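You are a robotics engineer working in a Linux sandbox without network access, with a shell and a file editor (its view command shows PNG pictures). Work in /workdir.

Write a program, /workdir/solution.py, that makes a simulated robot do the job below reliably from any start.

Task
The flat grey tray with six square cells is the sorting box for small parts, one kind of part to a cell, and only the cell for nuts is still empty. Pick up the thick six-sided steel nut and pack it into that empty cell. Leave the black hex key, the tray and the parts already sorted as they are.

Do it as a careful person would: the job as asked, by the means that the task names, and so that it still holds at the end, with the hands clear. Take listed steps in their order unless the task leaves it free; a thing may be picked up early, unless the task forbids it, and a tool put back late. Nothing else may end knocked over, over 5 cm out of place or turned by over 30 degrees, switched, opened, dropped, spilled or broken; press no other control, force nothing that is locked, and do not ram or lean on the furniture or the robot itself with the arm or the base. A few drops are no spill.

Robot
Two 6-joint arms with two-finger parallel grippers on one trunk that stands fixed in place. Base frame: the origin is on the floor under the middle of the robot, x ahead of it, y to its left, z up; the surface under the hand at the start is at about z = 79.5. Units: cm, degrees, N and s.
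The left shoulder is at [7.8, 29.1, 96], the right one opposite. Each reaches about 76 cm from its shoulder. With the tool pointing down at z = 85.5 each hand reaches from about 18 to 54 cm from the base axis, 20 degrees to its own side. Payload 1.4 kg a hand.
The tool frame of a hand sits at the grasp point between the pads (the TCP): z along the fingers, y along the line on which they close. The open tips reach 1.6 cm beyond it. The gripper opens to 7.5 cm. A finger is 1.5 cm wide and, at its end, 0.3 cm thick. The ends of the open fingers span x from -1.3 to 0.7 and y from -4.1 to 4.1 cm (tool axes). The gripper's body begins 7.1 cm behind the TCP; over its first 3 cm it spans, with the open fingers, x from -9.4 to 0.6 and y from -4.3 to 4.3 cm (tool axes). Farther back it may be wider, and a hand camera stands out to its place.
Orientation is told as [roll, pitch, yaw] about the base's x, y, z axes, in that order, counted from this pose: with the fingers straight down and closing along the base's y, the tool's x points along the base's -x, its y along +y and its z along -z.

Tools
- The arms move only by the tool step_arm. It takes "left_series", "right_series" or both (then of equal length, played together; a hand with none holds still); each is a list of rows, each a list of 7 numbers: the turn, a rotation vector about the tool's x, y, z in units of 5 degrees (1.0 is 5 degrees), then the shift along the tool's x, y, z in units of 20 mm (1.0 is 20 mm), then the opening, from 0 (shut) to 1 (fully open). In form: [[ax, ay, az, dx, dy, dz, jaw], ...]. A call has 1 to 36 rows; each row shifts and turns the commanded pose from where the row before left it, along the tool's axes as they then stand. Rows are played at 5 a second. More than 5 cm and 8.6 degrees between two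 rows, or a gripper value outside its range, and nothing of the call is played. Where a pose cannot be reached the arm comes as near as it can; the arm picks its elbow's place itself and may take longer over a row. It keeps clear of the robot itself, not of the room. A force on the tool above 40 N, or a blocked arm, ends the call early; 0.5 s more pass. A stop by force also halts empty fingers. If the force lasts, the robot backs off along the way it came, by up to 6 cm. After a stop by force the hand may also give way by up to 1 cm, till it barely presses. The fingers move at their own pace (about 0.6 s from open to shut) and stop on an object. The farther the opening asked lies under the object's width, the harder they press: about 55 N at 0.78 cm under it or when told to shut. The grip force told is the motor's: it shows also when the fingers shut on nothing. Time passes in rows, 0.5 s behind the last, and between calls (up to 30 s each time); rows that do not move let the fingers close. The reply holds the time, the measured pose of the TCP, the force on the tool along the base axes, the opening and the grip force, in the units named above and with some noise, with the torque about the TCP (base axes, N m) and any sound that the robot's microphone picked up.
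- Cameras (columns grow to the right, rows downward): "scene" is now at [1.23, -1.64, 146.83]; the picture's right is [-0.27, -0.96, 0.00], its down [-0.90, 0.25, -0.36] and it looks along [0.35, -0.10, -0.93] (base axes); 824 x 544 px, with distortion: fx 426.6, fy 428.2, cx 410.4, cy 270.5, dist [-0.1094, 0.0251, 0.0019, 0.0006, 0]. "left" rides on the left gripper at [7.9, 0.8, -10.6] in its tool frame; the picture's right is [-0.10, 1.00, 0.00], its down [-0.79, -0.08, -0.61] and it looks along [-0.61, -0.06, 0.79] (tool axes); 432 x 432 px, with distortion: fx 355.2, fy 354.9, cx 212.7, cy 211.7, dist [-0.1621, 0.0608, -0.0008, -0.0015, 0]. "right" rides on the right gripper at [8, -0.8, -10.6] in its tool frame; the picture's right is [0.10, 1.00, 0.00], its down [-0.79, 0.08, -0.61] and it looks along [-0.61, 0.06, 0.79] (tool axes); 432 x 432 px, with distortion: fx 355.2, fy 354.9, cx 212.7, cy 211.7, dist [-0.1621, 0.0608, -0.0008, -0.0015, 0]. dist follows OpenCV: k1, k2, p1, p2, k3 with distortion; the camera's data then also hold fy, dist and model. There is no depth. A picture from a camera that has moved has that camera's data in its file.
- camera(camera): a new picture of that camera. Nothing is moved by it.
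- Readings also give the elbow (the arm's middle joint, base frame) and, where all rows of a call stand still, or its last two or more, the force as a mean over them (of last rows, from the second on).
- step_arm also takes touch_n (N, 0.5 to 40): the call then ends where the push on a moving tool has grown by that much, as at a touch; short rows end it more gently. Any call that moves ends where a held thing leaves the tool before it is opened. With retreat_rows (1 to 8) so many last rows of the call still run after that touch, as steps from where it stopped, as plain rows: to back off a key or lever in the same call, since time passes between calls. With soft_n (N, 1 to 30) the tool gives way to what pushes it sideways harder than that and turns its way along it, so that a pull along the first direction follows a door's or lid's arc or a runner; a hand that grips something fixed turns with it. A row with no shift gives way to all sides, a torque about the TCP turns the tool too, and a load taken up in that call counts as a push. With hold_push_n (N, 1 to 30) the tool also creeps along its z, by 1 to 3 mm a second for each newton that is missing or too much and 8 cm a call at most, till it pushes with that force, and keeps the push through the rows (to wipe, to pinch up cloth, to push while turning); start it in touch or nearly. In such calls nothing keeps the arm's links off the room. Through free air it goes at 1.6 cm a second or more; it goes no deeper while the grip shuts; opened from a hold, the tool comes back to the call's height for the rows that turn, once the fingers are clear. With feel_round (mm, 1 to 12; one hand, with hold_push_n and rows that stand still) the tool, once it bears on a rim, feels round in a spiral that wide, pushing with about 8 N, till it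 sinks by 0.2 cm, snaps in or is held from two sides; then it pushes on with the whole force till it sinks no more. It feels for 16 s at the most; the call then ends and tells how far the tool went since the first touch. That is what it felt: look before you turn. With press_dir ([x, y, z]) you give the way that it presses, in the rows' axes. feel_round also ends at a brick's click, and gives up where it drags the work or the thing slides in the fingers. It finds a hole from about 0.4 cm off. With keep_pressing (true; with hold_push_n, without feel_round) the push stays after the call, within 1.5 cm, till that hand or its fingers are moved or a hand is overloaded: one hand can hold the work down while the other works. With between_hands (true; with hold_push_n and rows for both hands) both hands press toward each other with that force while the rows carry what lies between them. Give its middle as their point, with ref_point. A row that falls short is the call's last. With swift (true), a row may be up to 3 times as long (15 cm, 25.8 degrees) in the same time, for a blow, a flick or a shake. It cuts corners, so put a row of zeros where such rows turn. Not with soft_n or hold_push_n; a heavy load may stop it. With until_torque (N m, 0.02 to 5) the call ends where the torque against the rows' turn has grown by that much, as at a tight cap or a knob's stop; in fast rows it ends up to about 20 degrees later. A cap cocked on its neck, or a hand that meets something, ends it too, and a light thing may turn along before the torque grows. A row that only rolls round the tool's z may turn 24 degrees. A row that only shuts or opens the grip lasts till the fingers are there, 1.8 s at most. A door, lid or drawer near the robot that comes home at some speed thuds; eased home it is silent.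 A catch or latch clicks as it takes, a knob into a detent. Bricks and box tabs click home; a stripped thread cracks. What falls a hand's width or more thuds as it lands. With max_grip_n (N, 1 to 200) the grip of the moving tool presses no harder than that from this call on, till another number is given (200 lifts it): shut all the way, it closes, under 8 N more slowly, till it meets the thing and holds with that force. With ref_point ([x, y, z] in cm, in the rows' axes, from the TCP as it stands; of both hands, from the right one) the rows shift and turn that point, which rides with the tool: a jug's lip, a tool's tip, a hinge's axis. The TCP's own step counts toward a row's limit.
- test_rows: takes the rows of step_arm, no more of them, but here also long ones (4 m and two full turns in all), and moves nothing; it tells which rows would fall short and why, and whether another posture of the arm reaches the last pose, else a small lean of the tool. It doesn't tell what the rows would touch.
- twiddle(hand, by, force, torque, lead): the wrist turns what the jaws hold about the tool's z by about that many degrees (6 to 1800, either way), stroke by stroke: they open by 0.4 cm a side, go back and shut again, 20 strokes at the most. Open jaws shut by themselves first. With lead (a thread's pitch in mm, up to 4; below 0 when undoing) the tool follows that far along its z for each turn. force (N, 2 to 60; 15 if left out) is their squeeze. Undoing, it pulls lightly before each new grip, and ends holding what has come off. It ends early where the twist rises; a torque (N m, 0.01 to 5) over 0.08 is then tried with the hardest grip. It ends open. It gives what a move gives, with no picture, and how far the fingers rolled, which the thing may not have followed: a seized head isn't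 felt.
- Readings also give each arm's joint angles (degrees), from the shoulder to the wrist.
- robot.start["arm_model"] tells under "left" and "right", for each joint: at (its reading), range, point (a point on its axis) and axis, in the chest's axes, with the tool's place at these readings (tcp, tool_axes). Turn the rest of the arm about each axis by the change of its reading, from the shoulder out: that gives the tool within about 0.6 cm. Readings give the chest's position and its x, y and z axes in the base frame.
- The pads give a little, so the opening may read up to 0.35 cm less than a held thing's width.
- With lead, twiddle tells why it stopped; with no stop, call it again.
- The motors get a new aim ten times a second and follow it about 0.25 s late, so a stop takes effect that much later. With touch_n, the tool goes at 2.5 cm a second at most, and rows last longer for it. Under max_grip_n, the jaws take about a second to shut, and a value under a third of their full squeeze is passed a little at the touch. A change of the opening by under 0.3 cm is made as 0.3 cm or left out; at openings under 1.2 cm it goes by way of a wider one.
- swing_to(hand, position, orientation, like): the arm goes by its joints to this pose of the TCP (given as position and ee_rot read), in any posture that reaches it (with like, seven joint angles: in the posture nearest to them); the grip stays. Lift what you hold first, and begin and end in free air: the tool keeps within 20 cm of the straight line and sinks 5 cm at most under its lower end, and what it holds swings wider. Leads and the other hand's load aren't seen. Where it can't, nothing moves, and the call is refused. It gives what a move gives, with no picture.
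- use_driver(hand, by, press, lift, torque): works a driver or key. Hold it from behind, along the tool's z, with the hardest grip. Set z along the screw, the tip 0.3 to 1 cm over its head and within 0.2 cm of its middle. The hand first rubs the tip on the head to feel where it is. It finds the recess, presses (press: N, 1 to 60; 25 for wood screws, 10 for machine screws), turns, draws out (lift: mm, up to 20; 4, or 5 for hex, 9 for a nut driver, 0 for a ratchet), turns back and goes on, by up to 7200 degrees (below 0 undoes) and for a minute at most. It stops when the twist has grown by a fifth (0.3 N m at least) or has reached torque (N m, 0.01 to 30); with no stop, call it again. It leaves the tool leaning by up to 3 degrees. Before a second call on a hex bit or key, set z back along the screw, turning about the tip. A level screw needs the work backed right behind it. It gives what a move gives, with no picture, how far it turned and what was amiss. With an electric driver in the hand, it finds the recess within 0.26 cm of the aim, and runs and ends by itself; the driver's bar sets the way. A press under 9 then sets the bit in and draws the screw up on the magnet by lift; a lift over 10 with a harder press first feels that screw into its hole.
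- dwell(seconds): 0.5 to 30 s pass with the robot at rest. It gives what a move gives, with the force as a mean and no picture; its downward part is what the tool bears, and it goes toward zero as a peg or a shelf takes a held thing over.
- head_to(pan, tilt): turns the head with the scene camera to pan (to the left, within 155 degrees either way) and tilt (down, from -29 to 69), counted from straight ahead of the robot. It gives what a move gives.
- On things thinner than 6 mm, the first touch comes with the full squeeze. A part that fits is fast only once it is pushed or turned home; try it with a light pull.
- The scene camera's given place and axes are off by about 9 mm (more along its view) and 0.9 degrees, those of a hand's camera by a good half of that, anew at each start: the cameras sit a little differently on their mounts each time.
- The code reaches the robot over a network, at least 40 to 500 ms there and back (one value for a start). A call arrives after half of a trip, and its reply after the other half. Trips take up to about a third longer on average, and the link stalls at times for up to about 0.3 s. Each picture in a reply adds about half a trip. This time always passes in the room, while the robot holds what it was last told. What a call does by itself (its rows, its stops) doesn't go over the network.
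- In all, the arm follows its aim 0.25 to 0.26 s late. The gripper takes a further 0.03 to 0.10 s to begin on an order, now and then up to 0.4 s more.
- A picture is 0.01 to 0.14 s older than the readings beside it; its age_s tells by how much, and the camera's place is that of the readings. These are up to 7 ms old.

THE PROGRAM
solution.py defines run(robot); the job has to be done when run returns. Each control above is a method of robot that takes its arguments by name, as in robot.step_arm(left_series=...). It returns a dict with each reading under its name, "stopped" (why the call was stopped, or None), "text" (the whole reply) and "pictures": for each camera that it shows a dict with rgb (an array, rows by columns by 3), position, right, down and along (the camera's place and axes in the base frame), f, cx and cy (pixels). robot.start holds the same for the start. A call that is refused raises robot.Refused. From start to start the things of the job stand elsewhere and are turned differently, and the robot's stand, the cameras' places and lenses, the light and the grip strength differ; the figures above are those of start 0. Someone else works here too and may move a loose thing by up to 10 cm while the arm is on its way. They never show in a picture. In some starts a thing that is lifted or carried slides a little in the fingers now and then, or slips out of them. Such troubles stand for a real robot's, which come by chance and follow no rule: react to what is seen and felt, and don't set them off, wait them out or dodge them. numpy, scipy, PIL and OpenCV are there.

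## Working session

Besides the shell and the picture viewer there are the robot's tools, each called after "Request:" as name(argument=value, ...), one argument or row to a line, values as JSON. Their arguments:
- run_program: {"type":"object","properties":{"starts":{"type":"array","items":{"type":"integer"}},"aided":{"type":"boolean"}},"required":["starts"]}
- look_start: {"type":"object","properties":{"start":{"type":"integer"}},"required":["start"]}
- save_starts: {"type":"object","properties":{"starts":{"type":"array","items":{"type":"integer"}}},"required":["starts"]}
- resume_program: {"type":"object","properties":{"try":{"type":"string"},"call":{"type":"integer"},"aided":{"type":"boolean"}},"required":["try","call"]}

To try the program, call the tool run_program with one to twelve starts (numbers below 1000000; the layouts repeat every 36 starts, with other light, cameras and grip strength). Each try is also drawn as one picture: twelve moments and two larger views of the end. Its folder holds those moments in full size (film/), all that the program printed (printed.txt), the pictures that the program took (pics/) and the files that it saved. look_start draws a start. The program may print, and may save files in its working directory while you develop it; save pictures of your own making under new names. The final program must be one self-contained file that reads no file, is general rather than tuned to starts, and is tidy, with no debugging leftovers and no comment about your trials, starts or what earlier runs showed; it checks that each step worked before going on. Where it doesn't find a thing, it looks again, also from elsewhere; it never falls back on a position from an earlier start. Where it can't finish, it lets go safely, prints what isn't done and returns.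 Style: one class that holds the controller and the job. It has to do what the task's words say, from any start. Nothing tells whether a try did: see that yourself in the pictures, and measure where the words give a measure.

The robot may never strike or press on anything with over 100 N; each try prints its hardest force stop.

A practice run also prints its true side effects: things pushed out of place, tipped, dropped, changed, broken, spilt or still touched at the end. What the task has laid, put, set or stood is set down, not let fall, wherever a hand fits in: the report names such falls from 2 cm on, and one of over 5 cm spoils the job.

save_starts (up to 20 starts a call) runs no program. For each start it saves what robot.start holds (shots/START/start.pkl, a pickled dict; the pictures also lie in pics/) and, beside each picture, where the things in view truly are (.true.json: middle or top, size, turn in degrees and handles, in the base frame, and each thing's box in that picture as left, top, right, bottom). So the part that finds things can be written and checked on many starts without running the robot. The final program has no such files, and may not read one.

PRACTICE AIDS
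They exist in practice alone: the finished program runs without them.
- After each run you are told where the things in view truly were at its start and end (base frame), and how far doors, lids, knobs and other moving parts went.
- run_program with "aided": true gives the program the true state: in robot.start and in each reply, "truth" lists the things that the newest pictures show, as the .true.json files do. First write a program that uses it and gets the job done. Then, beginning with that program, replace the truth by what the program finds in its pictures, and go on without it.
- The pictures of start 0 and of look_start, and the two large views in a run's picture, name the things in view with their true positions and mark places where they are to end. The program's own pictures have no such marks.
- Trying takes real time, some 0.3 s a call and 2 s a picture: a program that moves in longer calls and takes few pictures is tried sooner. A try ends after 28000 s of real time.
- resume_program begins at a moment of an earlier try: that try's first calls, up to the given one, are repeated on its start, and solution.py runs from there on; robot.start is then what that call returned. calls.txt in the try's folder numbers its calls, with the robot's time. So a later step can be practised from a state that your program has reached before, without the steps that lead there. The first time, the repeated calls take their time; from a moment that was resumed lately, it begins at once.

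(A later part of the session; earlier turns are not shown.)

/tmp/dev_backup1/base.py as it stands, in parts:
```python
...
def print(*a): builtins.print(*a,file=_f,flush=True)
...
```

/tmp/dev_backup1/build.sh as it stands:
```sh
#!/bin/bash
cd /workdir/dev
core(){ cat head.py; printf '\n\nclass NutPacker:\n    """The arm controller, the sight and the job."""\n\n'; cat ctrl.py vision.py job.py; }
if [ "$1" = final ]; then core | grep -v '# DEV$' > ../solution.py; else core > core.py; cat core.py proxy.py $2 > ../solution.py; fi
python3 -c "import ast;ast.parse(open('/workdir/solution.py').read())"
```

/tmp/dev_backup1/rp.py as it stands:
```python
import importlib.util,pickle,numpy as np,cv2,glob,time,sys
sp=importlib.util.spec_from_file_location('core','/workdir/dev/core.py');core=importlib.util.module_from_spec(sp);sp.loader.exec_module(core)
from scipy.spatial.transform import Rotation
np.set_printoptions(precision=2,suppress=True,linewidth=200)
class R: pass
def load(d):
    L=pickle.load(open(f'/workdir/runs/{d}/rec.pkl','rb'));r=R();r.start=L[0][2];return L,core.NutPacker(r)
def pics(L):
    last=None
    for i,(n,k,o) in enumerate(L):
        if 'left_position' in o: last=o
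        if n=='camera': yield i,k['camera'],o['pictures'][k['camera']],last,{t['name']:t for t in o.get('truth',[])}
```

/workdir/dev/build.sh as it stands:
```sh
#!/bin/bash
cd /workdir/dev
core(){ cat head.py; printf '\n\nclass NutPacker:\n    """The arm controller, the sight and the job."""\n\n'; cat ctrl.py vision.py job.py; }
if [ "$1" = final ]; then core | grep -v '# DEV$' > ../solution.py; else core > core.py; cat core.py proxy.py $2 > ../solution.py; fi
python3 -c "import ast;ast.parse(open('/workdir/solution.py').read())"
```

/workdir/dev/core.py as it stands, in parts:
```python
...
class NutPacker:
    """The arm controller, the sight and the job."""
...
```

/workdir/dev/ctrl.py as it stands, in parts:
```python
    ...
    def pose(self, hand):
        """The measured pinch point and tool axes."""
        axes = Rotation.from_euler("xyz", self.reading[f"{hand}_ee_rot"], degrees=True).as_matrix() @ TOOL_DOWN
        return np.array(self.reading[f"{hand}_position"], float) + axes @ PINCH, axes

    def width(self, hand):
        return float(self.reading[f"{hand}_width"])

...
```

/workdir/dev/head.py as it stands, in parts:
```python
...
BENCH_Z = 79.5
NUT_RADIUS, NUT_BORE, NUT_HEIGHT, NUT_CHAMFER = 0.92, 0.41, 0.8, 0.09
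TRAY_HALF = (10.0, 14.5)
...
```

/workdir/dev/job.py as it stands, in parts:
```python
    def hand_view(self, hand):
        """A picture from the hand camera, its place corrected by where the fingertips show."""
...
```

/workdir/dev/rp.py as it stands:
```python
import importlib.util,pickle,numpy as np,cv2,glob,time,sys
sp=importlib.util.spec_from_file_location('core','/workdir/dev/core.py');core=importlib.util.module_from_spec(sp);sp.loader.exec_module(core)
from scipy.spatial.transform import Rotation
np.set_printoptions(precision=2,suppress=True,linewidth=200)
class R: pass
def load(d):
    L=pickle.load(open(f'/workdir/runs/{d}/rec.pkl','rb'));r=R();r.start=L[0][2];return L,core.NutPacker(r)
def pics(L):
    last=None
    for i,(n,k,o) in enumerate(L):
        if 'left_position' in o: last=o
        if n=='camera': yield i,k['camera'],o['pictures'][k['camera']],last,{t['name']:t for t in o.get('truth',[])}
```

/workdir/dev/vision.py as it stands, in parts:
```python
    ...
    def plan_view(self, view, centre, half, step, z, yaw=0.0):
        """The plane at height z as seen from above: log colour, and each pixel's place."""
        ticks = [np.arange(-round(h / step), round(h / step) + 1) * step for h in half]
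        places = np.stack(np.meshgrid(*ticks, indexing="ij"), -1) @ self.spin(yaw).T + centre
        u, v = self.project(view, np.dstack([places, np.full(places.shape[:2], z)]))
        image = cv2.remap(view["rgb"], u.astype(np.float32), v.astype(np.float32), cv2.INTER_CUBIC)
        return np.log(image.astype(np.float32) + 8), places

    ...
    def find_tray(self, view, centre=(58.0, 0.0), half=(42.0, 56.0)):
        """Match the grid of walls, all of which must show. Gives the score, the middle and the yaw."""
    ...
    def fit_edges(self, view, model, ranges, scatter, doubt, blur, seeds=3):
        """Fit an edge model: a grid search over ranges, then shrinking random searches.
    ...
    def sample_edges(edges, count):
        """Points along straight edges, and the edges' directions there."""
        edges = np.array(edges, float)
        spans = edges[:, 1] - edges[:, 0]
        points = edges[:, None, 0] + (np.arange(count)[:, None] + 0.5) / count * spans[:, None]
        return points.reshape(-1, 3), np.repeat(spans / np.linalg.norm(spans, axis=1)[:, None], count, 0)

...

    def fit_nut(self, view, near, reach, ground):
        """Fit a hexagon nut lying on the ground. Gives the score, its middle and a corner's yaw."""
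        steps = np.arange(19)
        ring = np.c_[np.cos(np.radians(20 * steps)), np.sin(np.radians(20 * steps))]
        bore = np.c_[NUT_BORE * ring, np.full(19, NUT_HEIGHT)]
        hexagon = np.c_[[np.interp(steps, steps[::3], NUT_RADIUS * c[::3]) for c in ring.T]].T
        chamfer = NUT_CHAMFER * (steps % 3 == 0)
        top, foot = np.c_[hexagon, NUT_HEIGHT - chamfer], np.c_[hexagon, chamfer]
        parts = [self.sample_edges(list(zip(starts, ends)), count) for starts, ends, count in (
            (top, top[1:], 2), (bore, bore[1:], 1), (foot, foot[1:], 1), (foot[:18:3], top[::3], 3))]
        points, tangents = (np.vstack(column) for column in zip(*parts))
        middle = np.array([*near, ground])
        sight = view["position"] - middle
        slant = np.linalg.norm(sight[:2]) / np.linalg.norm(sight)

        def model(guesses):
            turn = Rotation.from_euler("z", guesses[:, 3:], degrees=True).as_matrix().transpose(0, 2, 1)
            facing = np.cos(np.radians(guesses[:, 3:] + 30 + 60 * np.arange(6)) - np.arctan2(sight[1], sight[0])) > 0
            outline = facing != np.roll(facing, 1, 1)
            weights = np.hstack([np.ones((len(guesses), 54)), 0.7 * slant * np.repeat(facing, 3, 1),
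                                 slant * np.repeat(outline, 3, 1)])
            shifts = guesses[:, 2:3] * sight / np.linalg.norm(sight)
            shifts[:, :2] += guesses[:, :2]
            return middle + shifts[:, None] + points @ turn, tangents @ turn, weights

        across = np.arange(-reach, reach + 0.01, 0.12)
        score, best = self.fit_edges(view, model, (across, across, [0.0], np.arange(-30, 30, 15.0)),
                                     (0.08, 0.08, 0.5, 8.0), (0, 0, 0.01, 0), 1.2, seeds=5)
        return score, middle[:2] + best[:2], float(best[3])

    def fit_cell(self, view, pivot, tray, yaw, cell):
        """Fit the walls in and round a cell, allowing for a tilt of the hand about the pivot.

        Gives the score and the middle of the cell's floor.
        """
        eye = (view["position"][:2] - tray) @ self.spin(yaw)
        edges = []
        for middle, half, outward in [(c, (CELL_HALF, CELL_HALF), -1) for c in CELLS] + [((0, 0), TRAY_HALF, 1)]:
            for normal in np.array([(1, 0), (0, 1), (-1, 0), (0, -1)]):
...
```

```bash
cd /workdir/dev; cat ../runs/011_start42/out.txt; ls ../runs/011_start42 ../runs/011_start42/pics; cat ../runs/011_start42/calls.txt | head -40; cat ../runs/010_start3/out.txt
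```

```text
spots [(0.39, array([52.2,  7.2])), (0.14, array([ 41.55, -15.6 ])), (0.06, array([53.25, -8.7 ]))]
survey [52.2  7.2] (array([65.4, -9.2]), 0.0) [-4.75  0.  ]
fetch {'left': 19, 'right': 36} {'left': 44, 'right': 27} right right
nut 0.48 [51.27  4.51] -44
nut 0.45 [51.34  4.51] 8
nut 0.49 [51.35  4.52] 7
touch 79.31 0.02 0.01
Setback: a move was stopped in row 6 (right hand): the held thing left the tool; the commanded pose is now the measured one.
spots [(0.14, array([ 41.55, -15.6 ])), (0.05, array([52.35, -7.95])), (0.04, array([53.25,  0.  ]))]
changes 0.0 0.02 [55.8  0.1]
spots [(0.14, array([ 41.1, -15. ])), (0.04, array([72.15, 39.15])), (0.04, array([51.9 , -7.35]))]
changes 0.0 0.06 [ 60.3  -14.35]
spots [(0.15, array([ 41.85, -16.05])), (0.08, array([22.05, -7.65])), (0.06, array([53.55, -9.15]))]
changes 0.02 0.05 [ 74.91 -22.02]
spots [(0.13, array([ 41.25, -15.45])), (0.1, array([52.95, -8.7 ])), (0.03, array([53.1 , -0.15]))]
changes 0.02 0.05 [ 70.75 -14.9 ]
survey [22.05 -7.65] (array([65.2, -9.2]), 0.0) [-4.75  0.  ]
fetch {'left': 14, 'right': 14} {'left': 43, 'right': 27} right right
nut 0.42 [24.44 -3.88] -1
nut 0.16 [24.37 -1.22] 5
Setback: no nut lies where it was expected.
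spots [(0.14, array([ 41.55, -15.6 ])), (0.04, array([53.25, -8.7 ])), (0.03, array([53.25, -0.15]))]
changes 0.02 0.09 [66.25 -6.2 ]
spots [(0.12, array([ 40.95, -15.  ])), (0.06, array([52.65,  0.3 ])), (0.03, array([51.9 , -7.35]))]
changes 0.02 0.07 [ 58.35 -22.15]
spots [(0.14, array([ 41.85, -16.05])), (0.08, array([22.05, 34.65])), (0.06, array([22.05, 33.45]))]
changes 0.02 0.05 [66.7  -9.64]
spots [(0.13, array([ 41.25, -15.45])), (0.12, array([52.95, -8.7 ])), (0.03, array([53.25, -0.15]))]
changes 0.02 0.08 [66.1  -8.55]
survey [22.05 34.65] (array([65.2, -9. ]), 0.0) [-4.75  0.  ]
fetch {'left': 14, 'right': 53} {'left': 43, 'right': 27} left right
Setback: the hand did not get to its place.
spots [(0.11, array([ 41.7, -15.6])), (0.04, array([53.25, -8.7 ]))]
changes 0.02 0.06 [ 60.42 -17.85]
spots [(0.13, array([ 40.95, -15.  ])), (0.05, array([51.9 , -7.35])), (0.03, array([72.  , 39.15]))]
changes 0.02 0.07 [ 58.65 -22.15]
spots [(0.15, array([ 41.85, -16.05])), (0.06, array([22.05, 33.45])), (0.04, array([22.05, 34.65]))]
changes 0.02 0.06 [ 75.04 -20.22]
spots [(0.13, array([ 41.25, -15.45])), (0.06, array([52.95, -8.7 ])), (0.05, array([52.95,  0.15]))]
changes 0.07 0.09 [65.88 -6.44]
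survey [ 41.85 -16.05] (array([65., -9.]), 0.5) [-4.75  0.  ]
fetch {'left': 34, 'right': 14} {'left': 43, 'right': 26} right right
nut 0.27 [ 41.81 -17.04] 26
Setback: no nut lies where it was expected.
spots [(0.13, array([ 41.7 , -15.45])), (0.06, array([53.25, -8.7 ])), (0.04, array([ 45. , -14.1]))]
changes 0.0 0.05 [73.8 -4.9]
spots [(0.16, array([ 40.95, -15.  ])), (0.06, array([52.65,  0.3 ])), (0.03, array([51.9 , -7.35]))]
changes 0.01 0.07 [ 60.45 -14.2 ]
spots [(0.14, array([ 41.85, -16.05])), (0.05, array([53.55, -0.45])), (0.05, array([52.65, -8.4 ]))]
changes 0.02 0.06 [66.67 -6.04]
spots [(0.11, array([ 41.25, -15.45])), (0.07, array([52.95,  0.15])), (0.05, array([52.95, -8.7 ]))]
changes 0.04 0.06 [ 70.78 -12.6 ]
survey [52.95  0.15] (array([65.2, -9.2]), 0.5) [-4.75  0.  ]
fetch {'left': 28, 'right': 28} {'left': 44, 'right': 27} right right
nut 0.23 [50.26 -3.39] -28
Setback: no nut lies where it was expected.
spots [(0.12, array([ 41.7, -15.6])), (0.05, array([53.25, -8.7 ])), (0.02, array([54.15,  9.45]))]
changes 0.01 0.06 [71.83  4.36]
spots [(0.13, array([ 40.95, -15.  ])), (0.05, array([72.15, 39.15])), (0.03, array([47.4,  5.7]))]
changes 0.0 0.07 [ 69.  -12.4]
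spots [(0.15, array([ 41.85, -16.05])), (0.07, array([53.55, -9.3 ])), (0.06, array([22.05, 33.45]))]
changes 0.01 0.06 [71.87 -0.45]
spots [(0.13, array([ 41.25, -15.45])), (0.11, array([52.95, -8.7 ])), (0.03, array([53.1 , -0.15]))]
changes 0.01 0.06 [ 72.1 -14.3]
survey [22.05 33.45] (array([65.2, -9.2]), 0.0) [-4.75  0.  ]
fetch {'left': 14, 'right': 50} {'left': 43, 'right': 27} left right
Setback: the hand did not get to its place.
spots [(0.14, array([ 41.7 , -15.45])), (0.05, array([52.35, -7.95])), (0.03, array([ 45. , -14.1]))]
changes 0.02 0.09 [66.25 -6.2 ]
spots [(0.15, array([ 40.95, -15.  ])), (0.05, array([52.65, -8.25])), (0.05, array([52.8 ,  0.15]))]
changes 0.03 0.06 [56.1 -8.2]
spots [(0.15, array([ 41.85, -16.05])), (0.06, array([22.05, 34.65])), (0.05, array([22.05, 33.45]))]
changes 0.01 0.06 [ 75.19 -20.22]
spots [(0.13, array([52.95, -8.7 ])), (0.13, array([ 41.25, -15.3 ])), (0.03, array([53.25, -0.15]))]
changes 0.01 0.07 [66.1  -7.55]
survey [52.95 -8.7 ] (array([65.2, -9.2]), 0.0) [-4.75  0.  ]
fetch {'left': 39, 'right': 19} {'left': 43, 'right': 27} right right
nut 0.23 [50.22 -3.63] 24
Setback: no nut lies where it was expected.
spots [(0.13, array([ 41.55, -15.45])), (0.04, array([53.25, -8.7 ])), (0.03, array([ 45. , -14.1]))]
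changes 0.02 0.07 [ 64.9 -18.5]
spots [(0.16, array([ 40.95, -15.  ])), (0.04, array([52.65,  0.3 ])), (0.03, array([72.15, 39.15]))]
changes 0.01 0.06 [62.25  5.45]
spots [(0.12, array([ 41.85, -16.05])), (0.05, array([53.55, -0.45])), (0.04, array([52.65, -8.4 ]))]
changes 0.02 0.07 [ 72.07 -23.55]
spots [(0.14, array([ 41.25, -15.45])), (0.1, array([52.95,  0.15])), (0.06, array([52.05, -7.8 ]))]
changes 0.06 0.06 [ 70.58 -12.55]
survey [52.95  0.15] (array([65., -9.]), 0.5) [-4.75  0.  ]
fetch {'left': 28, 'right': 28} {'left': 43, 'right': 26} right right
nut 0.24 [50.29 -3.43] -39
Setback: no nut lies where it was expected.
spots [(0.11, array([ 41.7, -15.6])), (0.04, array([52.65, -7.8 ])), (0.04, array([ 45. , -14.1]))]
changes 0.01 0.06 [66.3  -9.09]
spots [(0.13, array([ 40.95, -15.  ])), (0.05, array([52.65,  0.3 ])), (0.04, array([51.9 , -7.35]))]
changes 0.01 0.06 [ 60.3  -14.35]
spots [(0.17, array([22.05, 34.65])), (0.15, array([ 41.85, -16.05])), (0.05, array([53.55, -9.15]))]
changes 0.01 0.05 [71.73 -1.5 ]
spots [(0.12, array([ 41.25, -15.45])), (0.07, array([52.05, -7.8 ])), (0.04, array([53.1 , -0.15]))]
changes 0.01 0.1 [ 71.35 -12.8 ]
survey [22.05 34.65] (array([65.2, -9.2]), 0.0) [-4.75  0.  ]
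fetch {'left': 14, 'right': 53} {'left': 43, 'right': 27} left right
Setback: the hand did not get to its place.
spots [(0.14, array([ 41.7, -15.6])), (0.07, array([53.25, -8.7 ])), (0.03, array([ 45. , -14.1]))]
changes 0.01 0.08 [ 55.  -21.5]
spots [(0.12, array([ 41.1, -15. ])), (0.04, array([52.65,  0.3 ])), (0.03, array([72.15, 39.15]))]
changes 0.01 0.07 [ 69.15 -12.4 ]
spots [(0.17, array([ 41.85, -16.05])), (0.17, array([22.05, 34.65])), (0.05, array([52.5, -8.4]))]
changes 0.01 0.05 [71.73 -1.2 ]
spots [(0.14, array([ 41.25, -15.45])), (0.05, array([52.05, -7.8 ])), (0.04, array([52.95,  0.15]))]
changes 0.02 0.08 [ 71.2  -12.95]
survey [22.05 34.65] (array([65.2, -9.2]), 0.0) [-4.75  0.  ]
Not done: the nut is not packed into its cell, as the hand did not get to its place.
../runs/011_start42:
calls.txt
film
film.png
out.txt
pics
printed.txt
rec.pkl
solution.py

../runs/011_start42/pics:
000_left.json
000_left.png
000_right.json
000_right.png
000_scene.json
000_scene.png
003_scene.json
003_scene.png
006_right.json
006_right.png
008_right.json
008_right.png
021_right.json
021_right.png
032_scene.json
032_scene.png
034_scene.json
034_scene.png
036_scene.json
036_scene.png
038_scene.json
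038_scene.png
040_right.json
040_right.png
043_right.json
043_right.png
048_scene.json
048_scene.png
050_scene.json
050_scene.png
052_scene.json
052_scene.png
054_scene.json
054_scene.png
059_scene.json
059_scene.png
061_scene.json
061_scene.png
063_scene.json
063_scene.png
065_scene.json
065_scene.png
067_right.json
067_right.png
071_scene.json
071_scene.png
073_scene.json
073_scene.png
075_scene.json
075_scene.png
077_scene.json
077_scene.png
080_right.json
080_right.png
084_scene.json
084_scene.png
086_scene.json
086_scene.png
088_scene.json
088_scene.png
090_scene.json
090_scene.png
094_scene.json
094_scene.png
096_scene.json
096_scene.png
098_scene.json
098_scene.png
100_scene.json
100_scene.png
102_right.json
102_right.png
106_scene.json
106_scene.png
108_scene.json
108_scene.png
110_scene.json
110_scene.png
112_scene.json
112_scene.png
114_right.json
114_right.png
118_scene.json
118_scene.png
120_scene.json
120_scene.png
122_scene.json
122_scene.png
124_scene.json
124_scene.png
128_scene.json
128_scene.png
130_scene.json
130_scene.png
132_scene.json
132_scene.png
134_scene.json
134_scene.png
1 2.6 s step_arm
2 3.9 s head_to
3 4.0 s camera
4 10.0 s step_arm
5 10.1 s camera
6 12.2 s step_arm
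7 12.4 s camera
8 13.8 s step_arm
9 14.8 s step_arm
10 15.9 s step_arm
11 17.0 s step_arm
12 18.1 s step_arm
13 19.1 s step_arm
14 20.2 s step_arm
15 21.3 s step_arm
16 22.4 s step_arm
17 23.4 s step_arm
18 23.6 s camera
19 25.5 s step_arm
20 27.0 s step_arm
21 29.2 s step_arm
22 30.9 s step_arm
23 32.2 s step_arm
24 36.3 s step_arm
25 37.4 s head_to
26 37.6 s camera
27 40.5 s head_to
28 40.6 s camera
29 43.8 s head_to
30 44.0 s camera
31 46.9 s head_to
32 47.0 s camera
33 51.6 s step_arm
34 51.8 s camera
35 55.1 s step_arm
36 55.2 s camera
37 57.0 s step_arm
38 60.3 s step_arm
39 61.6 s head_to
40 61.7 s camera
MODE ('drop', -8.0, 0.0)
spots [(0.63, array([45. ,  5.7])), (0.09, array([ 49.05, -11.55]))]
survey [45.   5.7] (array([63.6,  0.4]), 0.0) [-4.75  0.  ]
fetch {'left': 14, 'right': 22} {'left': 31, 'right': 31} left left
nut 0.47 [44.37  3.68] -33
nut 0.5 [44.07  3.76] -30
nut 0.34 [43.79  4.  ] 21
touch 79.75 -0.49 0.1
nut 0.39 [43.78  4.11] 20
touch 79.77 -0.16 0.13
Setback: injected drop.
spots [(0.11, array([ 49.05, -11.55])), (0.1, array([51.9 ,  1.05])), (0.04, array([ 72.45, -28.95]))]
changes 0.01 0.01 [69.3  4.6]
spots [(0.1, array([ 48.9 , -11.55])), (0.04, array([51.6,  0.9])), (0.02, array([63.  , 23.25]))]
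changes 0.02 0.07 [69.6  12.85]
spots [(0.19, array([ 49.2, -11.7])), (0.07, array([ 72.6, -29.4])), (0.06, array([52.05,  0.9 ]))]
changes 0.01 0.05 [68.85 10.15]
spots [(0.12, array([51.9,  0.9])), (0.11, array([ 49.05, -11.55])), (0.06, array([ 72.3 , -29.55]))]
changes 0.03 0.07 [69.3  14.05]
survey [ 49.2 -11.7] (array([63.6,  0.4]), 0.0) [-4.75  0.  ]
fetch {'left': 38, 'right': 14} {'left': 31, 'right': 31} right right
nut 0.25 [ 45.97 -11.54] -32
Setback: no nut lies where it was expected.
spots [(0.15, array([ 49.05, -11.55])), (0.14, array([51.9,  0.9])), (0.07, array([ 72.45, -29.1 ]))]
changes 0.01 0.08 [73.05 -1.7 ]
spots [(0.11, array([51.6,  0.9])), (0.09, array([ 48.9 , -11.55]))]
changes 0.02 0.05 [ 60.   -12.95]
spots [(0.13, array([ 72.45, -30.  ])), (0.13, array([52.05,  0.9 ])), (0.12, array([ 49.2, -11.7]))]
changes 0.01 0.07 [72.15  4.75]
spots [(0.12, array([51.9,  0.9])), (0.11, array([ 49.05, -11.55])), (0.03, array([ 72.3 , -29.25]))]
changes 0.02 0.06 [68.55 -8.15]
survey [51.9  0.9] (array([63.6,  0.4]), 0.0) [-4.75  0.  ]
fetch {'left': 25, 'right': 28} {'left': 31, 'right': 31} left left
nut 0.36 [51.36 -1.65] -13
nut 0.31 [51.17 -1.35] 21
nut 0.3 [51.25 -1.17] 3
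nut 0.35 [50.83 -0.88] 10
touch 80.1 -0.63 -0.05
nut 0.33 [50.84 -0.99] 10
touch 80.06 -0.04 -0.02
cell 0.34 [59.17 -0.84 80.81] from [58.85  0.4 ]
cell 0.35 [58.95 -1.01 80.8 ] from [59.17 -0.84]
fill 0.04
set -0.06 [58.2  -0.52 81.3 ]
spots [(0.12, array([ 49.05, -11.55])), (0.03, array([ 72.3 , -29.25]))]
changes 0.34 0.06 [64.65  1.  ]
survey [58.95  0.85] (array([63.6,  0.4]), 0.0) [-4.75  0.  ]
Done: the nut lies in the tray's empty cell.
```

```bash
cd /workdir/dev; cat > s1.py <<'E'
from rp import *
ims=[]
for d in ['011_start42','010_start3']:
    L,P=load(d)
    for i,cam,v,last,tr in pics(L):
        if cam=='scene' : continue
        n=tr.get('nut')
        print(d,i,cam,n and {k:n[k] for k in n if k not in('name',)})
        if n and n.get('tilt',0)>45 or (n and n['centre'][2]>80.15 and n['centre'][2]<80.5):
            b=n['box'];cx,cy=(b[0]+b[2])//2,(b[1]+b[3])//2
            im=cv2.getRectSubPix(v['rgb'],(110,110),(float(cx),float(cy)))
            ims.append(cv2.resize(im,(330,330),interpolation=cv2.INTER_CUBIC))
while len(ims)%4: ims.append(ims[0]*0)
cv2.imwrite('/tmp/a.png',np.vstack([np.hstack(ims[i:i+4]) for i in range(0,len(ims),4)])[...,::-1])
E
./build.sh dev; python3 s1.py
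```

```text
011_start42 5 right {'centre': [51.1, 5.6, 79.9], 'size': [1.9, 1.6, 0.8], 'yaw': -165.0, 'tilt': 0, 'foot_top_z': [79.5, 80.3]}
011_start42 7 right {'centre': [51.1, 5.6, 79.9], 'size': [1.9, 1.6, 0.8], 'yaw': -165.0, 'tilt': 0, 'foot_top_z': [79.5, 80.3]}
011_start42 18 right {'centre': [51.1, 5.6, 79.9], 'size': [1.9, 1.6, 0.8], 'yaw': -165.0, 'tilt': 0, 'foot_top_z': [79.5, 80.3]}
011_start42 34 right {'centre': [52.3, -1.2, 80.3], 'size': [1.9, 1.6, 0.8], 'yaw': -159.0, 'tilt': 90, 'foot_top_z': [79.1, 81.5]}Traceback (most recent call last):
  File "/workdir/dev/s1.py", line 10, in <module>
    b=n['box'];cx,cy=(b[0]+b[2])//2,(b[1]+b[3])//2
      ~^^^^^^^
KeyError: 'box'
```

```bash
cd /workdir/dev; cat > s1.py <<'E'
from rp import *
ims=[]
for d in ['011_start42','010_start3']:
    L,P=load(d)
    for i,cam,v,last,tr in pics(L):
        if cam=='scene' : continue
        n=tr.get('nut')
        print(d,i,cam,n and {k:n[k] for k in n if k not in('name',)})
        if n and n.get('tilt',0)>45:
            ims.append(v['rgb'])
while len(ims)%4: ims.append(ims[0]*0)
cv2.imwrite('/tmp/a.png',np.vstack([np.hstack(ims[i:i+4]) for i in range(0,len(ims),4)])[...,::-1])
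E
python3 s1.py
```

```text
011_start42 5 right {'centre': [51.1, 5.6, 79.9], 'size': [1.9, 1.6, 0.8], 'yaw': -165.0, 'tilt': 0, 'foot_top_z': [79.5, 80.3]}
011_start42 7 right {'centre': [51.1, 5.6, 79.9], 'size': [1.9, 1.6, 0.8], 'yaw': -165.0, 'tilt': 0, 'foot_top_z': [79.5, 80.3]}
011_start42 18 right {'centre': [51.1, 5.6, 79.9], 'size': [1.9, 1.6, 0.8], 'yaw': -165.0, 'tilt': 0, 'foot_top_z': [79.5, 80.3]}
011_start42 34 right {'centre': [52.3, -1.2, 80.3], 'size': [1.9, 1.6, 0.8], 'yaw': -159.0, 'tilt': 90, 'foot_top_z': [79.1, 81.5]}
011_start42 36 right {'centre': [52.3, -1.2, 80.3], 'size': [1.9, 1.6, 0.8], 'yaw': -159.0, 'tilt': 90, 'foot_top_z': [79.1, 81.5]}
011_start42 58 right {'centre': [52.3, -1.2, 80.3], 'size': [1.9, 1.6, 0.8], 'yaw': -159.0, 'tilt': 90, 'foot_top_z': [79.1, 81.5]}
011_start42 69 right {'centre': [52.3, -1.2, 80.3], 'size': [1.9, 1.6, 0.8], 'yaw': -159.0, 'tilt': 90, 'foot_top_z': [79.1, 81.5]}
011_start42 90 right {'centre': [52.3, -1.2, 80.3], 'size': [1.9, 1.6, 0.8], 'yaw': -159.0, 'tilt': 90, 'foot_top_z': [79.1, 81.5]}
011_start42 101 right {'centre': [52.3, -1.2, 80.3], 'size': [1.9, 1.6, 0.8], 'yaw': -159.0, 'tilt': 90, 'foot_top_z': [79.1, 81.5]}
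010_start3 5 left {'centre': [44.2, 4.9, 79.9], 'size': [1.9, 1.6, 0.8], 'yaw': 144.0, 'tilt': 0, 'foot_top_z': [79.5, 80.3]}
010_start3 7 left {'centre': [44.2, 4.9, 79.9], 'size': [1.9, 1.6, 0.8], 'yaw': 144.0, 'tilt': 0, 'foot_top_z': [79.5, 80.3]}
010_start3 17 left {'centre': [44.2, 4.9, 79.9], 'size': [1.9, 1.6, 0.8], 'yaw': 144.0, 'tilt': 0, 'foot_top_z': [79.5, 80.3]}
010_start3 28 left {'centre': [44.2, 4.9, 79.9], 'size': [1.9, 1.6, 0.8], 'yaw': 144.0, 'tilt': 0, 'foot_top_z': [79.5, 80.3]}
010_start3 33 left {'centre': [58.5, 0.8, 83.4], 'size': [1.9, 1.6, 0.8], 'yaw': 149.0, 'tilt': 21, 'foot_top_z': [82.7, 84.1]}
010_start3 49 right {'centre': [51.2, -0.3, 80.3], 'size': [1.9, 1.6, 0.8], 'yaw': 64.0, 'tilt': 90, 'foot_top_z': [79.1, 81.5]}
010_start3 60 left {'centre': [51.2, -0.3, 80.3], 'size': [1.9, 1.6, 0.8], 'yaw': 64.0, 'tilt': 90, 'foot_top_z': [79.1, 81.5]}
010_start3 62 left {'centre': [51.2, -0.3, 80.3], 'size': [1.9, 1.6, 0.8], 'yaw': 64.0, 'tilt': 90, 'foot_top_z': [79.1, 81.5]}
010_start3 64 left {'centre': [51.2, -0.3, 80.3], 'size': [1.9, 1.6, 0.8], 'yaw': 64.0, 'tilt': 90, 'foot_top_z': [79.1, 81.5]}
010_start3 73 left {'centre': [51.2, -0.3, 80.3], 'size': [1.9, 1.6, 0.8], 'yaw': 64.0, 'tilt': 90, 'foot_top_z': [79.1, 81.5]}
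010_start3 83 left {'centre': [51.2, -0.3, 80.3], 'size': [1.9, 1.6, 0.8], 'yaw': 64.0, 'tilt': 90, 'foot_top_z': [79.1, 81.5]}
010_start3 88 left {'centre': [57.9, 1.2, 83.5], 'size': [1.9, 1.6, 0.8], 'yaw': 55.0, 'tilt': 100, 'foot_top_z': [82.3, 84.8]}
010_start3 90 left {'centre': [58.2, 1.0, 83.6], 'size': [1.9, 1.6, 0.8], 'yaw': 53.0, 'tilt': 100, 'foot_top_z': [82.4, 84.9]}
```

View /tmp/a.png

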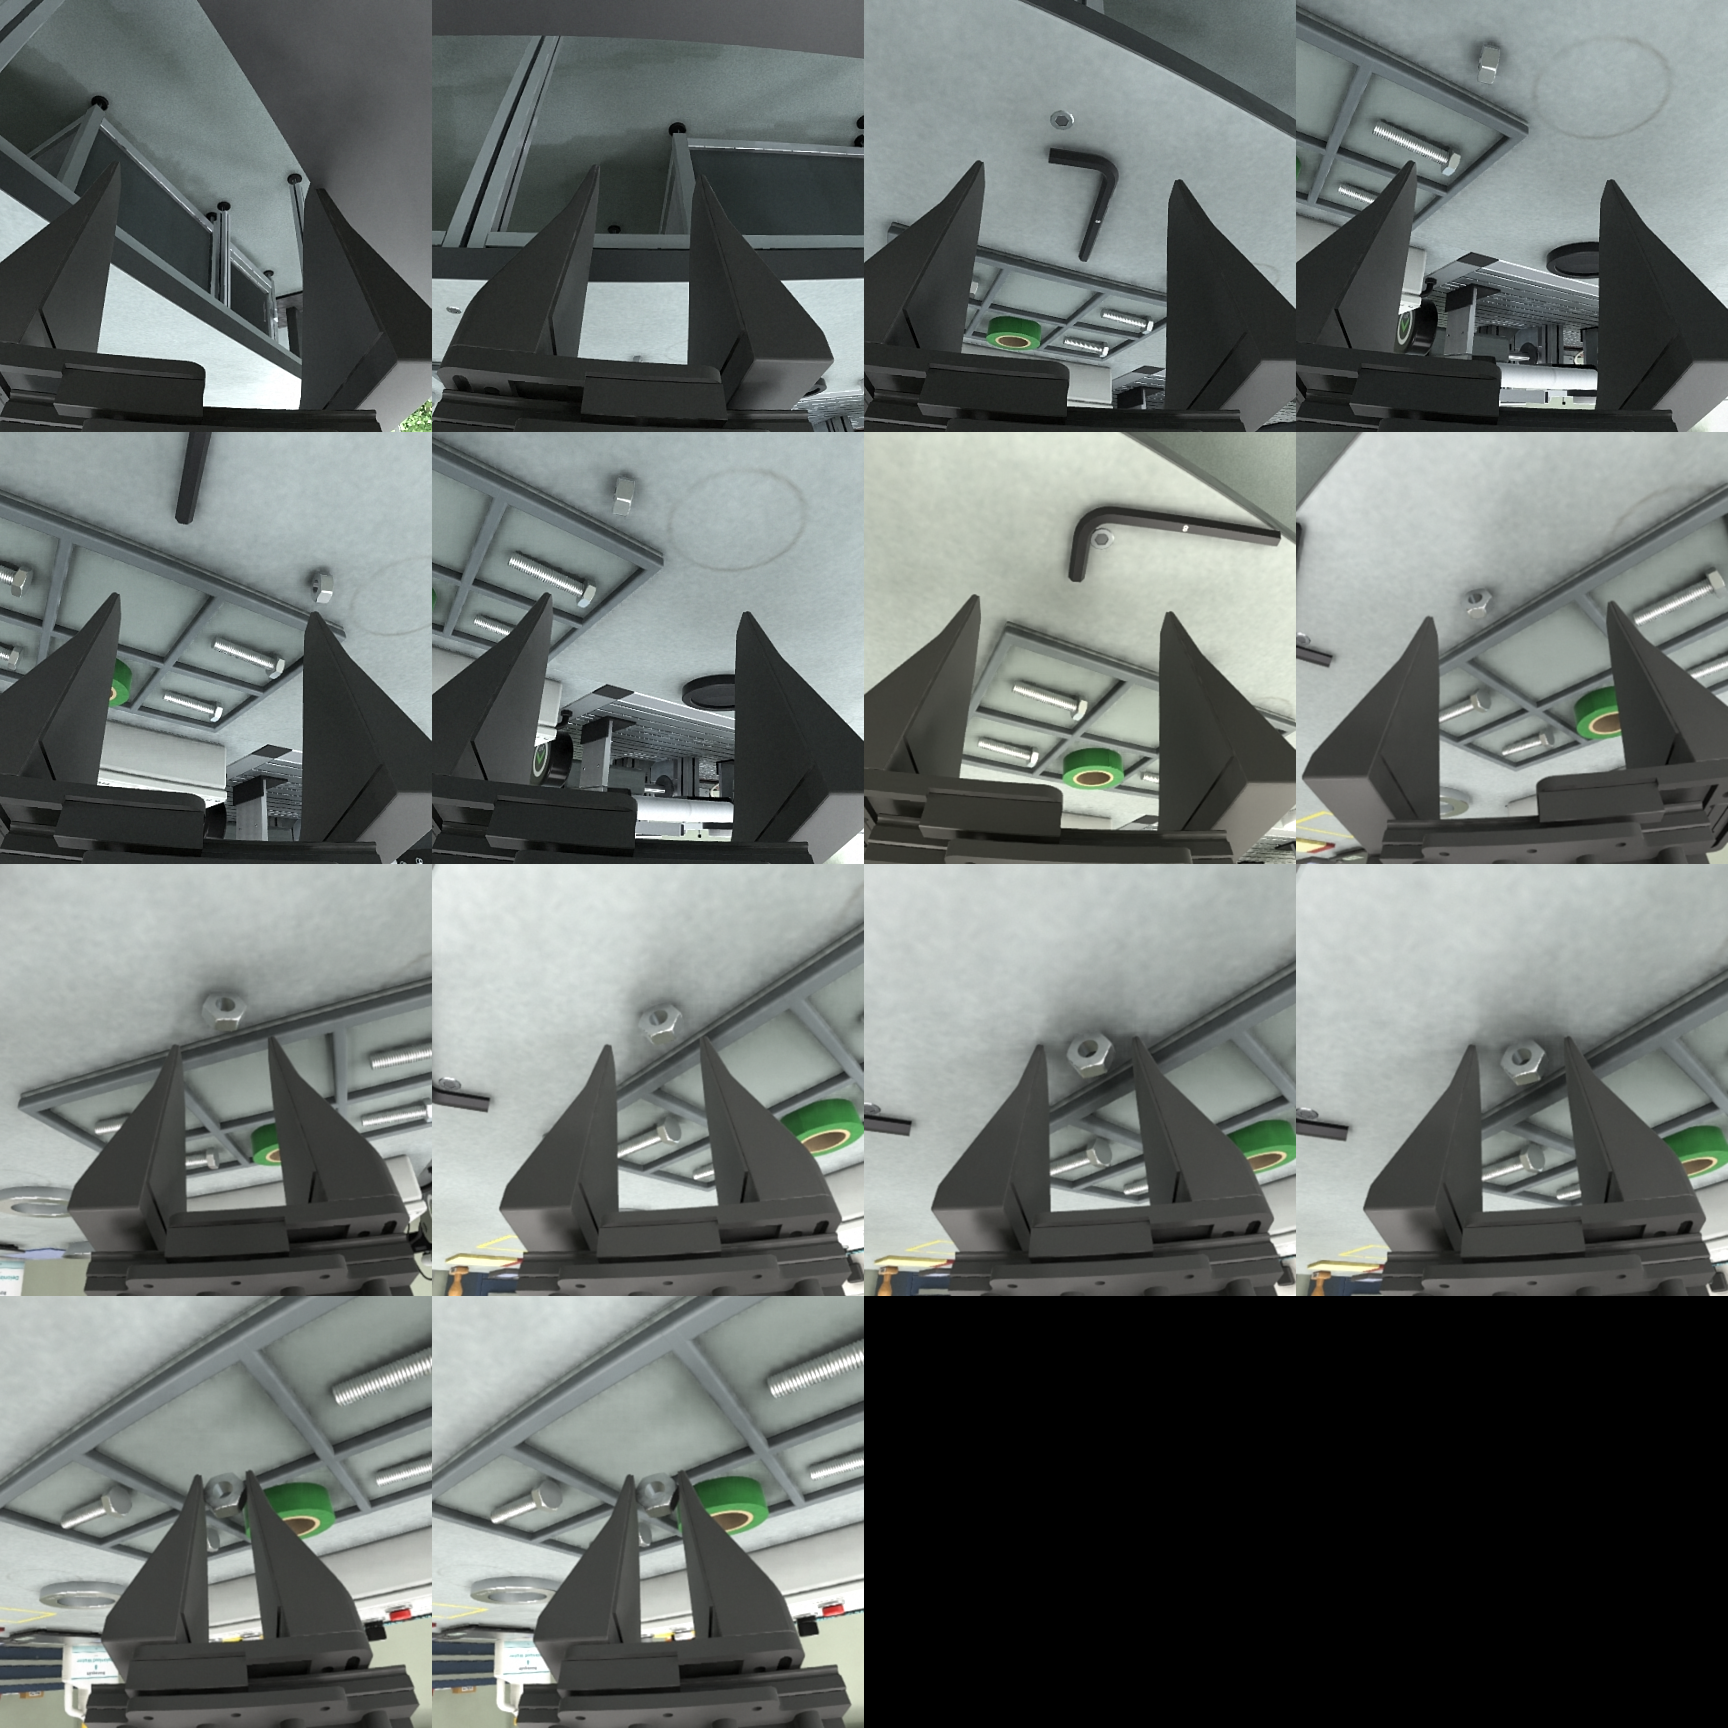

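```bash
cd /workdir/dev; cat > s2.py <<'E'
from rp import *
from scipy import ndimage
rows=[]
for d in ['011_start42','010_start3']:
    L,P=load(d)
    sc=[(i,v,tr) for i,cam,v,last,tr in pics(L) if cam=='scene']
    s,m,y=P.find_tray(sc[0][1]);P.tray=m,y
    ims=[]
    for i,v,tr in [sc[0],sc[1],sc[3]]:
        im,pl=P.plan_view(v,m-(10,0),(24,30),0.15,80.1)
        ims.append(np.clip(np.exp(im)-8,0,255).astype(np.uint8)[::-1,::-1])
    ims.append(np.clip(128+3*(ims[1].astype(int)-ims[0]),0,255).astype(np.uint8))
    rows.append(np.hstack(ims))
cv2.imwrite('/tmp/a.png',np.vstack(rows)[...,::-1])
E
python3 s2.py
```

```text
(no output)
```

View /tmp/a.png

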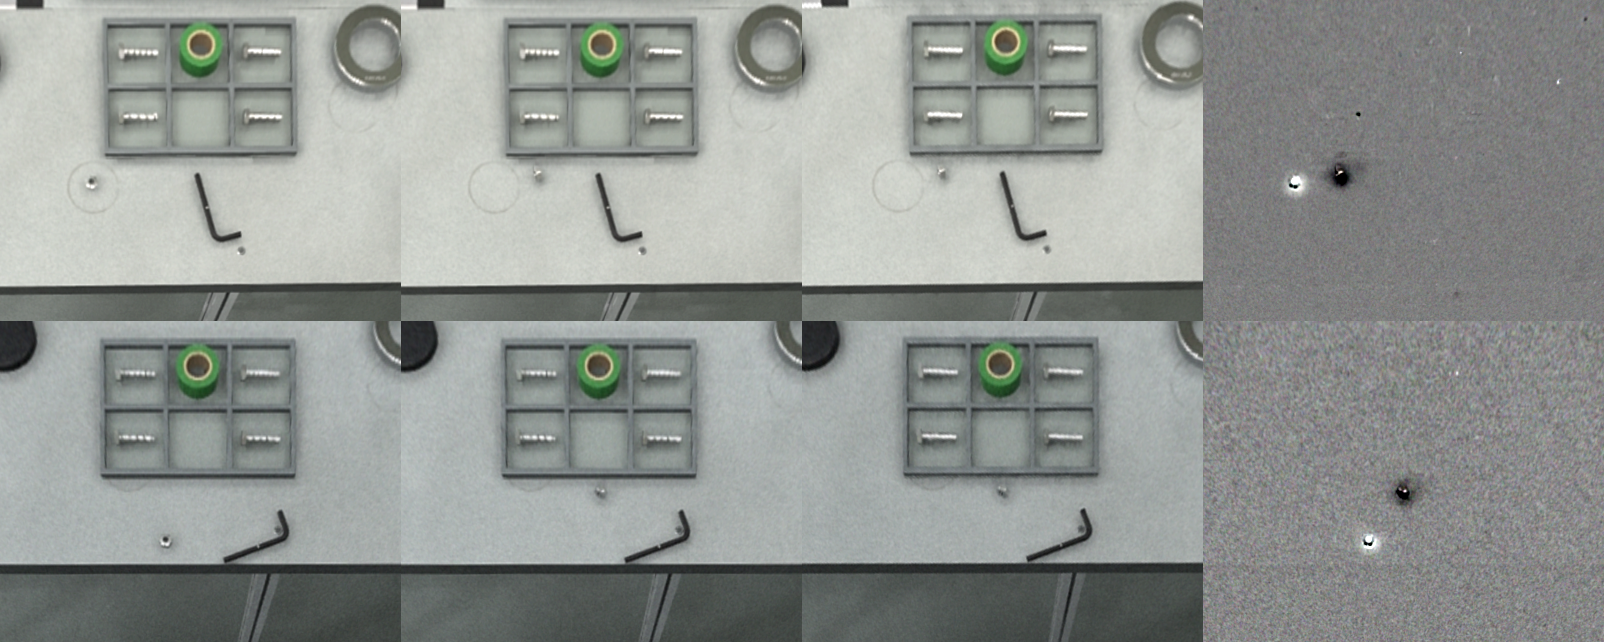

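```bash
cd /workdir/dev; rm -rf /tmp/dev_backup2; mkdir /tmp/dev_backup2; cp head.py ctrl.py vision.py job.py /tmp/dev_backup2; cp core.py /tmp/dev_backup2/core_old.py
python3 - <<'E'
s=open('vision.py').read()
a=s.index('    def fit_nut(');b=s.index('    def fit_cell(')
new='''    def fit_nut(self, view, near, reach, ground, upright):
        """Fit a hexagon nut that lies on the ground, or stands upright on one of its flats.

        Gives the score, its middle and the yaw of a corner.
        """
        steps = np.arange(19)
        ring = np.c_[np.cos(np.radians(20 * steps)), np.sin(np.radians(20 * steps))]
        bore = np.c_[NUT_BORE * ring, np.full(19, NUT_HEIGHT / 2)]
        hexagon = np.c_[[np.interp(steps, steps[::3], NUT_RADIUS * c[::3]) for c in ring.T]].T
        flats = hexagon[:18:3] + hexagon[3::3]
        top = np.c_[hexagon, NUT_HEIGHT / 2 - NUT_CHAMFER * (steps % 3 == 0)]
        foot = top * (1, 1, -1)
        parts = [self.sample_edges(list(zip(starts, ends)), count) for starts, ends, count in (
            (top, top[1:], 2), (bore, bore[1:], 1), (foot, foot[1:], 1), (foot[:18:3], top[::3], 3))]
        points, tangents = (np.vstack(column) for column in zip(*parts))
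        middle = np.array([*near, ground + (NUT_WIDTH if upright else NUT_HEIGHT) / 2])
        sight = (view["position"] - middle) / np.linalg.norm(view["position"] - middle)
        stance = Rotation.from_euler("x", 90 * upright, degrees=True)

        def model(guesses):
            turn = (Rotation.from_euler("z", guesses[:, 3:], degrees=True) * stance).as_matrix()
            eye = sight @ turn
            slant, facing = np.linalg.norm(eye[:, :2], axis=1, keepdims=True), eye[:, :2] @ flats.T > 0
            face_on = np.clip(2 * eye[:, 2:], 0, 1)
            rim = np.maximum(face_on, facing)
            creases = np.where(facing != np.roll(facing, 1, 1), 1, facing * (1 - face_on))
            weights = np.hstack([np.repeat(rim, 6, 1), np.repeat(face_on, 18, 1),
                                 np.repeat(0.7 * slant * facing, 3, 1), np.repeat(slant * creases, 3, 1)])
            shifts = guesses[:, 2:3] * sight
            shifts[:, :2] += guesses[:, :2]
            turn = turn.transpose(0, 2, 1)
            return middle + shifts[:, None] + points @ turn, tangents @ turn, weights

        across = np.arange(-reach, reach + 0.01, 0.12)
        yaws = np.degrees(np.arctan2(sight[1], sight[0])) + np.arange(0, 181, 15) if upright else np.arange(-30, 30, 15)
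        score, best = self.fit_edges(view, model, (across, across, [0.0], yaws),
                                     (0.08, 0.08, 0.5, 8.0), (0, 0, 0.01, 0), 1.2, seeds=5)
        return score, middle[:2] + best[:2], float(best[3])

'''
open('vision.py','w').write(s[:a]+new+s[b:])
s=open('head.py').read()
s=s.replace("NUT_RADIUS, NUT_BORE, NUT_HEIGHT, NUT_CHAMFER = 0.92, 0.41, 0.8, 0.09","NUT_WIDTH, NUT_HEIGHT = 1.6, 0.8\nNUT_RADIUS, NUT_BORE, NUT_CHAMFER = 0.92, 0.41, 0.09")
open('head.py','w').write(s)
E
./build.sh dev
cat > s3.py <<'E'
from rp import *
import re,multiprocessing as mp,importlib.util
sp=importlib.util.spec_from_file_location('old','/tmp/dev_backup2/core_old.py');old=importlib.util.module_from_spec(sp);sp.loader.exec_module(old)
cv2.setNumThreads(1)
def one(d):
    L,P=load(d);r=R();r.start=L[0][2];O=old.NutPacker(r);out=[]
    t=open(f'/workdir/runs/{d}/out.txt').read()
    fits=re.findall(r'^(nut|cell) (\S+) \[([^\]]*)\]',t,re.M)
    hp=[p for p in pics(L) if p[1]!='scene']
    for (i,cam,v,last,tr),(kind,sc,pl) in zip(hp,fits):
        if kind!='nut': continue
        near=np.array(pl.split(),float)
        P.reading=last;P.opening[cam]=P.width(cam)
        class Rb:
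            def camera(s,camera): return {'pictures':{cam:v}}
        P.robot=Rb();view=P.hand_view(cam)
        h=P.pose(cam)[0][2]-79.5
        reach=5 if h>3.6 else 2.5 if h>1.3 else 1.8
        t0=time.time();f=P.fit_nut(view,near,reach,79.5,False);t1=time.time();u=P.fit_nut(view,near,reach,79.5,True);t2=time.time()
        o=O.fit_nut(view,near,reach,79.5)
        n=tr.get('nut',{})
        out.append(f"{d} {i} h{h:.1f} old {o[0]:.2f} flat {f[0]:.2f} d{np.linalg.norm(f[1]-o[1]):.2f} yaw{(f[2]-o[2]+30)%60-30:.0f} up {u[0]:.2f} {u[1]} {u[2]%180:.0f} | true {n.get('centre')} tilt {n.get('tilt')} yaw {n.get('yaw',0)%180:.0f} t {t1-t0:.1f} {t2-t1:.1f}")
    return out
if __name__=='__main__':
    ds=[d.split('/')[-1] for a in sys.argv[1:] for d in sorted(glob.glob(f'/workdir/runs/{a}'))]
    with mp.Pool(min(len(ds),mp.cpu_count())) as p:
        for o in p.imap(one,ds): print('\n'.join(o))
E
nproc; OMP_NUM_THREADS=1 OPENBLAS_NUM_THREADS=1 python3 s3.py 011_start42 010_start3 010_start33 010_start34
```

```text
2
011_start42 5 h7.4 old 0.48 flat 0.48 d0.00 yaw0 up 0.36 [51.64  4.69] 125 | true [51.1, 5.6, 79.9] tilt 0 yaw 15 t 0.4 1.0
011_start42 7 h3.5 old 0.45 flat 0.44 d0.01 yaw0 up 0.34 [51.64  4.63] 106 | true [51.1, 5.6, 79.9] tilt 0 yaw 15 t 0.2 0.3
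011_start42 18 h0.3 old 0.48 flat 0.48 d0.04 yaw0 up 0.40 [53.2   3.32] 10 | true [51.1, 5.6, 79.9] tilt 0 yaw 15 t 0.1 0.2
011_start42 34 h6.1 old 0.41 flat 0.41 d0.00 yaw0 up 0.42 [19.59 -2.77] 77 | true [52.3, -1.2, 80.3] tilt 90 yaw 21 t 0.4 0.9
011_start42 36 h2.9 old 0.19 flat 0.19 d0.00 yaw0 up 0.36 [24.64 -1.58] 17 | true [52.3, -1.2, 80.3] tilt 90 yaw 21 t 0.2 0.3
011_start42 58 h6.1 old 0.26 flat 0.26 d0.01 yaw-0 up 0.34 [ 42.92 -14.85] 2 | true [52.3, -1.2, 80.3] tilt 90 yaw 21 t 0.4 0.9
011_start42 69 h6.7 old 0.23 flat 0.23 d0.00 yaw0 up 0.39 [50.81 -3.07] 24 | true [52.3, -1.2, 80.3] tilt 90 yaw 21 t 0.4 1.0
011_start42 90 h6.6 old 0.23 flat 0.23 d0.01 yaw-0 up 0.34 [50.48 -3.08] 22 | true [52.3, -1.2, 80.3] tilt 90 yaw 21 t 0.4 0.9
011_start42 101 h6.5 old 0.24 flat 0.24 d0.01 yaw-2 up 0.39 [50.81 -3.06] 27 | true [52.3, -1.2, 80.3] tilt 90 yaw 21 t 0.4 1.0
010_start3 5 h6.3 old 0.48 flat 0.48 d0.02 yaw-0 up 0.39 [39.74 -1.04] 110 | true [44.2, 4.9, 79.9] tilt 0 yaw 144 t 0.4 0.9
010_start3 7 h3.1 old 0.50 flat 0.50 d0.03 yaw-0 up 0.36 [44.33  3.4 ] 43 | true [44.2, 4.9, 79.9] tilt 0 yaw 144 t 0.2 0.3
010_start3 17 h0.7 old 0.33 flat 0.33 d0.01 yaw0 up 0.32 [45.4   4.62] 154 | true [44.2, 4.9, 79.9] tilt 0 yaw 144 t 0.1 0.2
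010_start3 28 h0.7 old 0.39 flat 0.39 d0.02 yaw-0 up 0.33 [44.88  4.97] 153 | true [44.2, 4.9, 79.9] tilt 0 yaw 144 t 0.1 0.2
010_start3 33 h4.7 old 0.01 flat 0.01 d0.03 yaw1 up 0.00 [51.09 -7.08] 177 | true [58.5, 0.8, 83.4] tilt 21 yaw 149 t 0.4 1.1
010_start3 49 h6.3 old 0.25 flat 0.25 d0.03 yaw0 up 0.40 [55.82  0.2 ] 35 | true [51.2, -0.3, 80.3] tilt 90 yaw 64 t 0.4 0.9
010_start3 60 h6.2 old 0.35 flat 0.35 d0.01 yaw-0 up 0.34 [51.61 -1.79] 51 | true [51.2, -0.3, 80.3] tilt 90 yaw 64 t 0.3 0.9
010_start3 62 h3.4 old 0.31 flat 0.31 d0.04 yaw0 up 0.41 [51.61 -1.47] 64 | true [51.2, -0.3, 80.3] tilt 90 yaw 64 t 0.2 0.3
010_start3 64 h3.1 old 0.30 flat 0.30 d0.01 yaw0 up 0.43 [51.61 -1.41] 65 | true [51.2, -0.3, 80.3] tilt 90 yaw 64 t 0.2 0.3
010_start3 73 h1.1 old 0.35 flat 0.34 d0.01 yaw1 up 0.60 [51.64 -1.38] 66 | true [51.2, -0.3, 80.3] tilt 90 yaw 64 t 0.2 0.2
010_start33 5 h6.2 old 0.55 flat 0.55 d0.02 yaw-0 up 0.37 [46.53 19.44] 173 | true [40.9, 15.5, 79.9] tilt 0 yaw 64 t 0.4 1.0
010_start33 7 h3.0 old 0.57 flat 0.57 d0.02 yaw0 up 0.40 [40.44 15.15] 0 | true [40.9, 15.5, 79.9] tilt 0 yaw 64 t 0.2 0.3
010_start33 17 h0.5 old 0.42 flat 0.42 d0.06 yaw-5 up 0.40 [42.6  16.66] 3 | true [40.9, 15.5, 79.9] tilt 0 yaw 64 t 0.1 0.2
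010_start34 5 h6.3 old 0.57 flat 0.56 d0.01 yaw0 up 0.42 [45.72 14.56] 171 | true [46.6, 14.0, 79.9] tilt 0 yaw 160 t 0.4 0.9
010_start34 7 h3.1 old 0.54 flat 0.54 d0.01 yaw0 up 0.35 [45.76 14.6 ] 172 | true [46.6, 14.0, 79.9] tilt 0 yaw 160 t 0.2 0.3
010_start34 18 h0.2 old 0.42 flat 0.42 d0.01 yaw0 up 0.35 [47.97 15.49] 164 | true [46.6, 14.0, 79.9] tilt 0 yaw 160 t 0.1 0.2
010_start34 37 h6.1 old 0.64 flat 0.64 d0.01 yaw-0 up 0.43 [46.88 -7.05] 15 | true [47.5, -6.5, 79.9] tilt 0 yaw 141 t 0.4 0.9
010_start34 39 h3.0 old 0.59 flat 0.59 d0.02 yaw0 up 0.36 [46.92 -6.92] 10 | true [47.5, -6.5, 79.9] tilt 0 yaw 141 t 0.2 0.3
010_start34 49 h0.4 old 0.65 flat 0.65 d0.02 yaw-0 up 0.42 [47.73 -6.43] 123 | true [47.5, -6.5, 79.9] tilt 0 yaw 141 t 0.1 0.2
```

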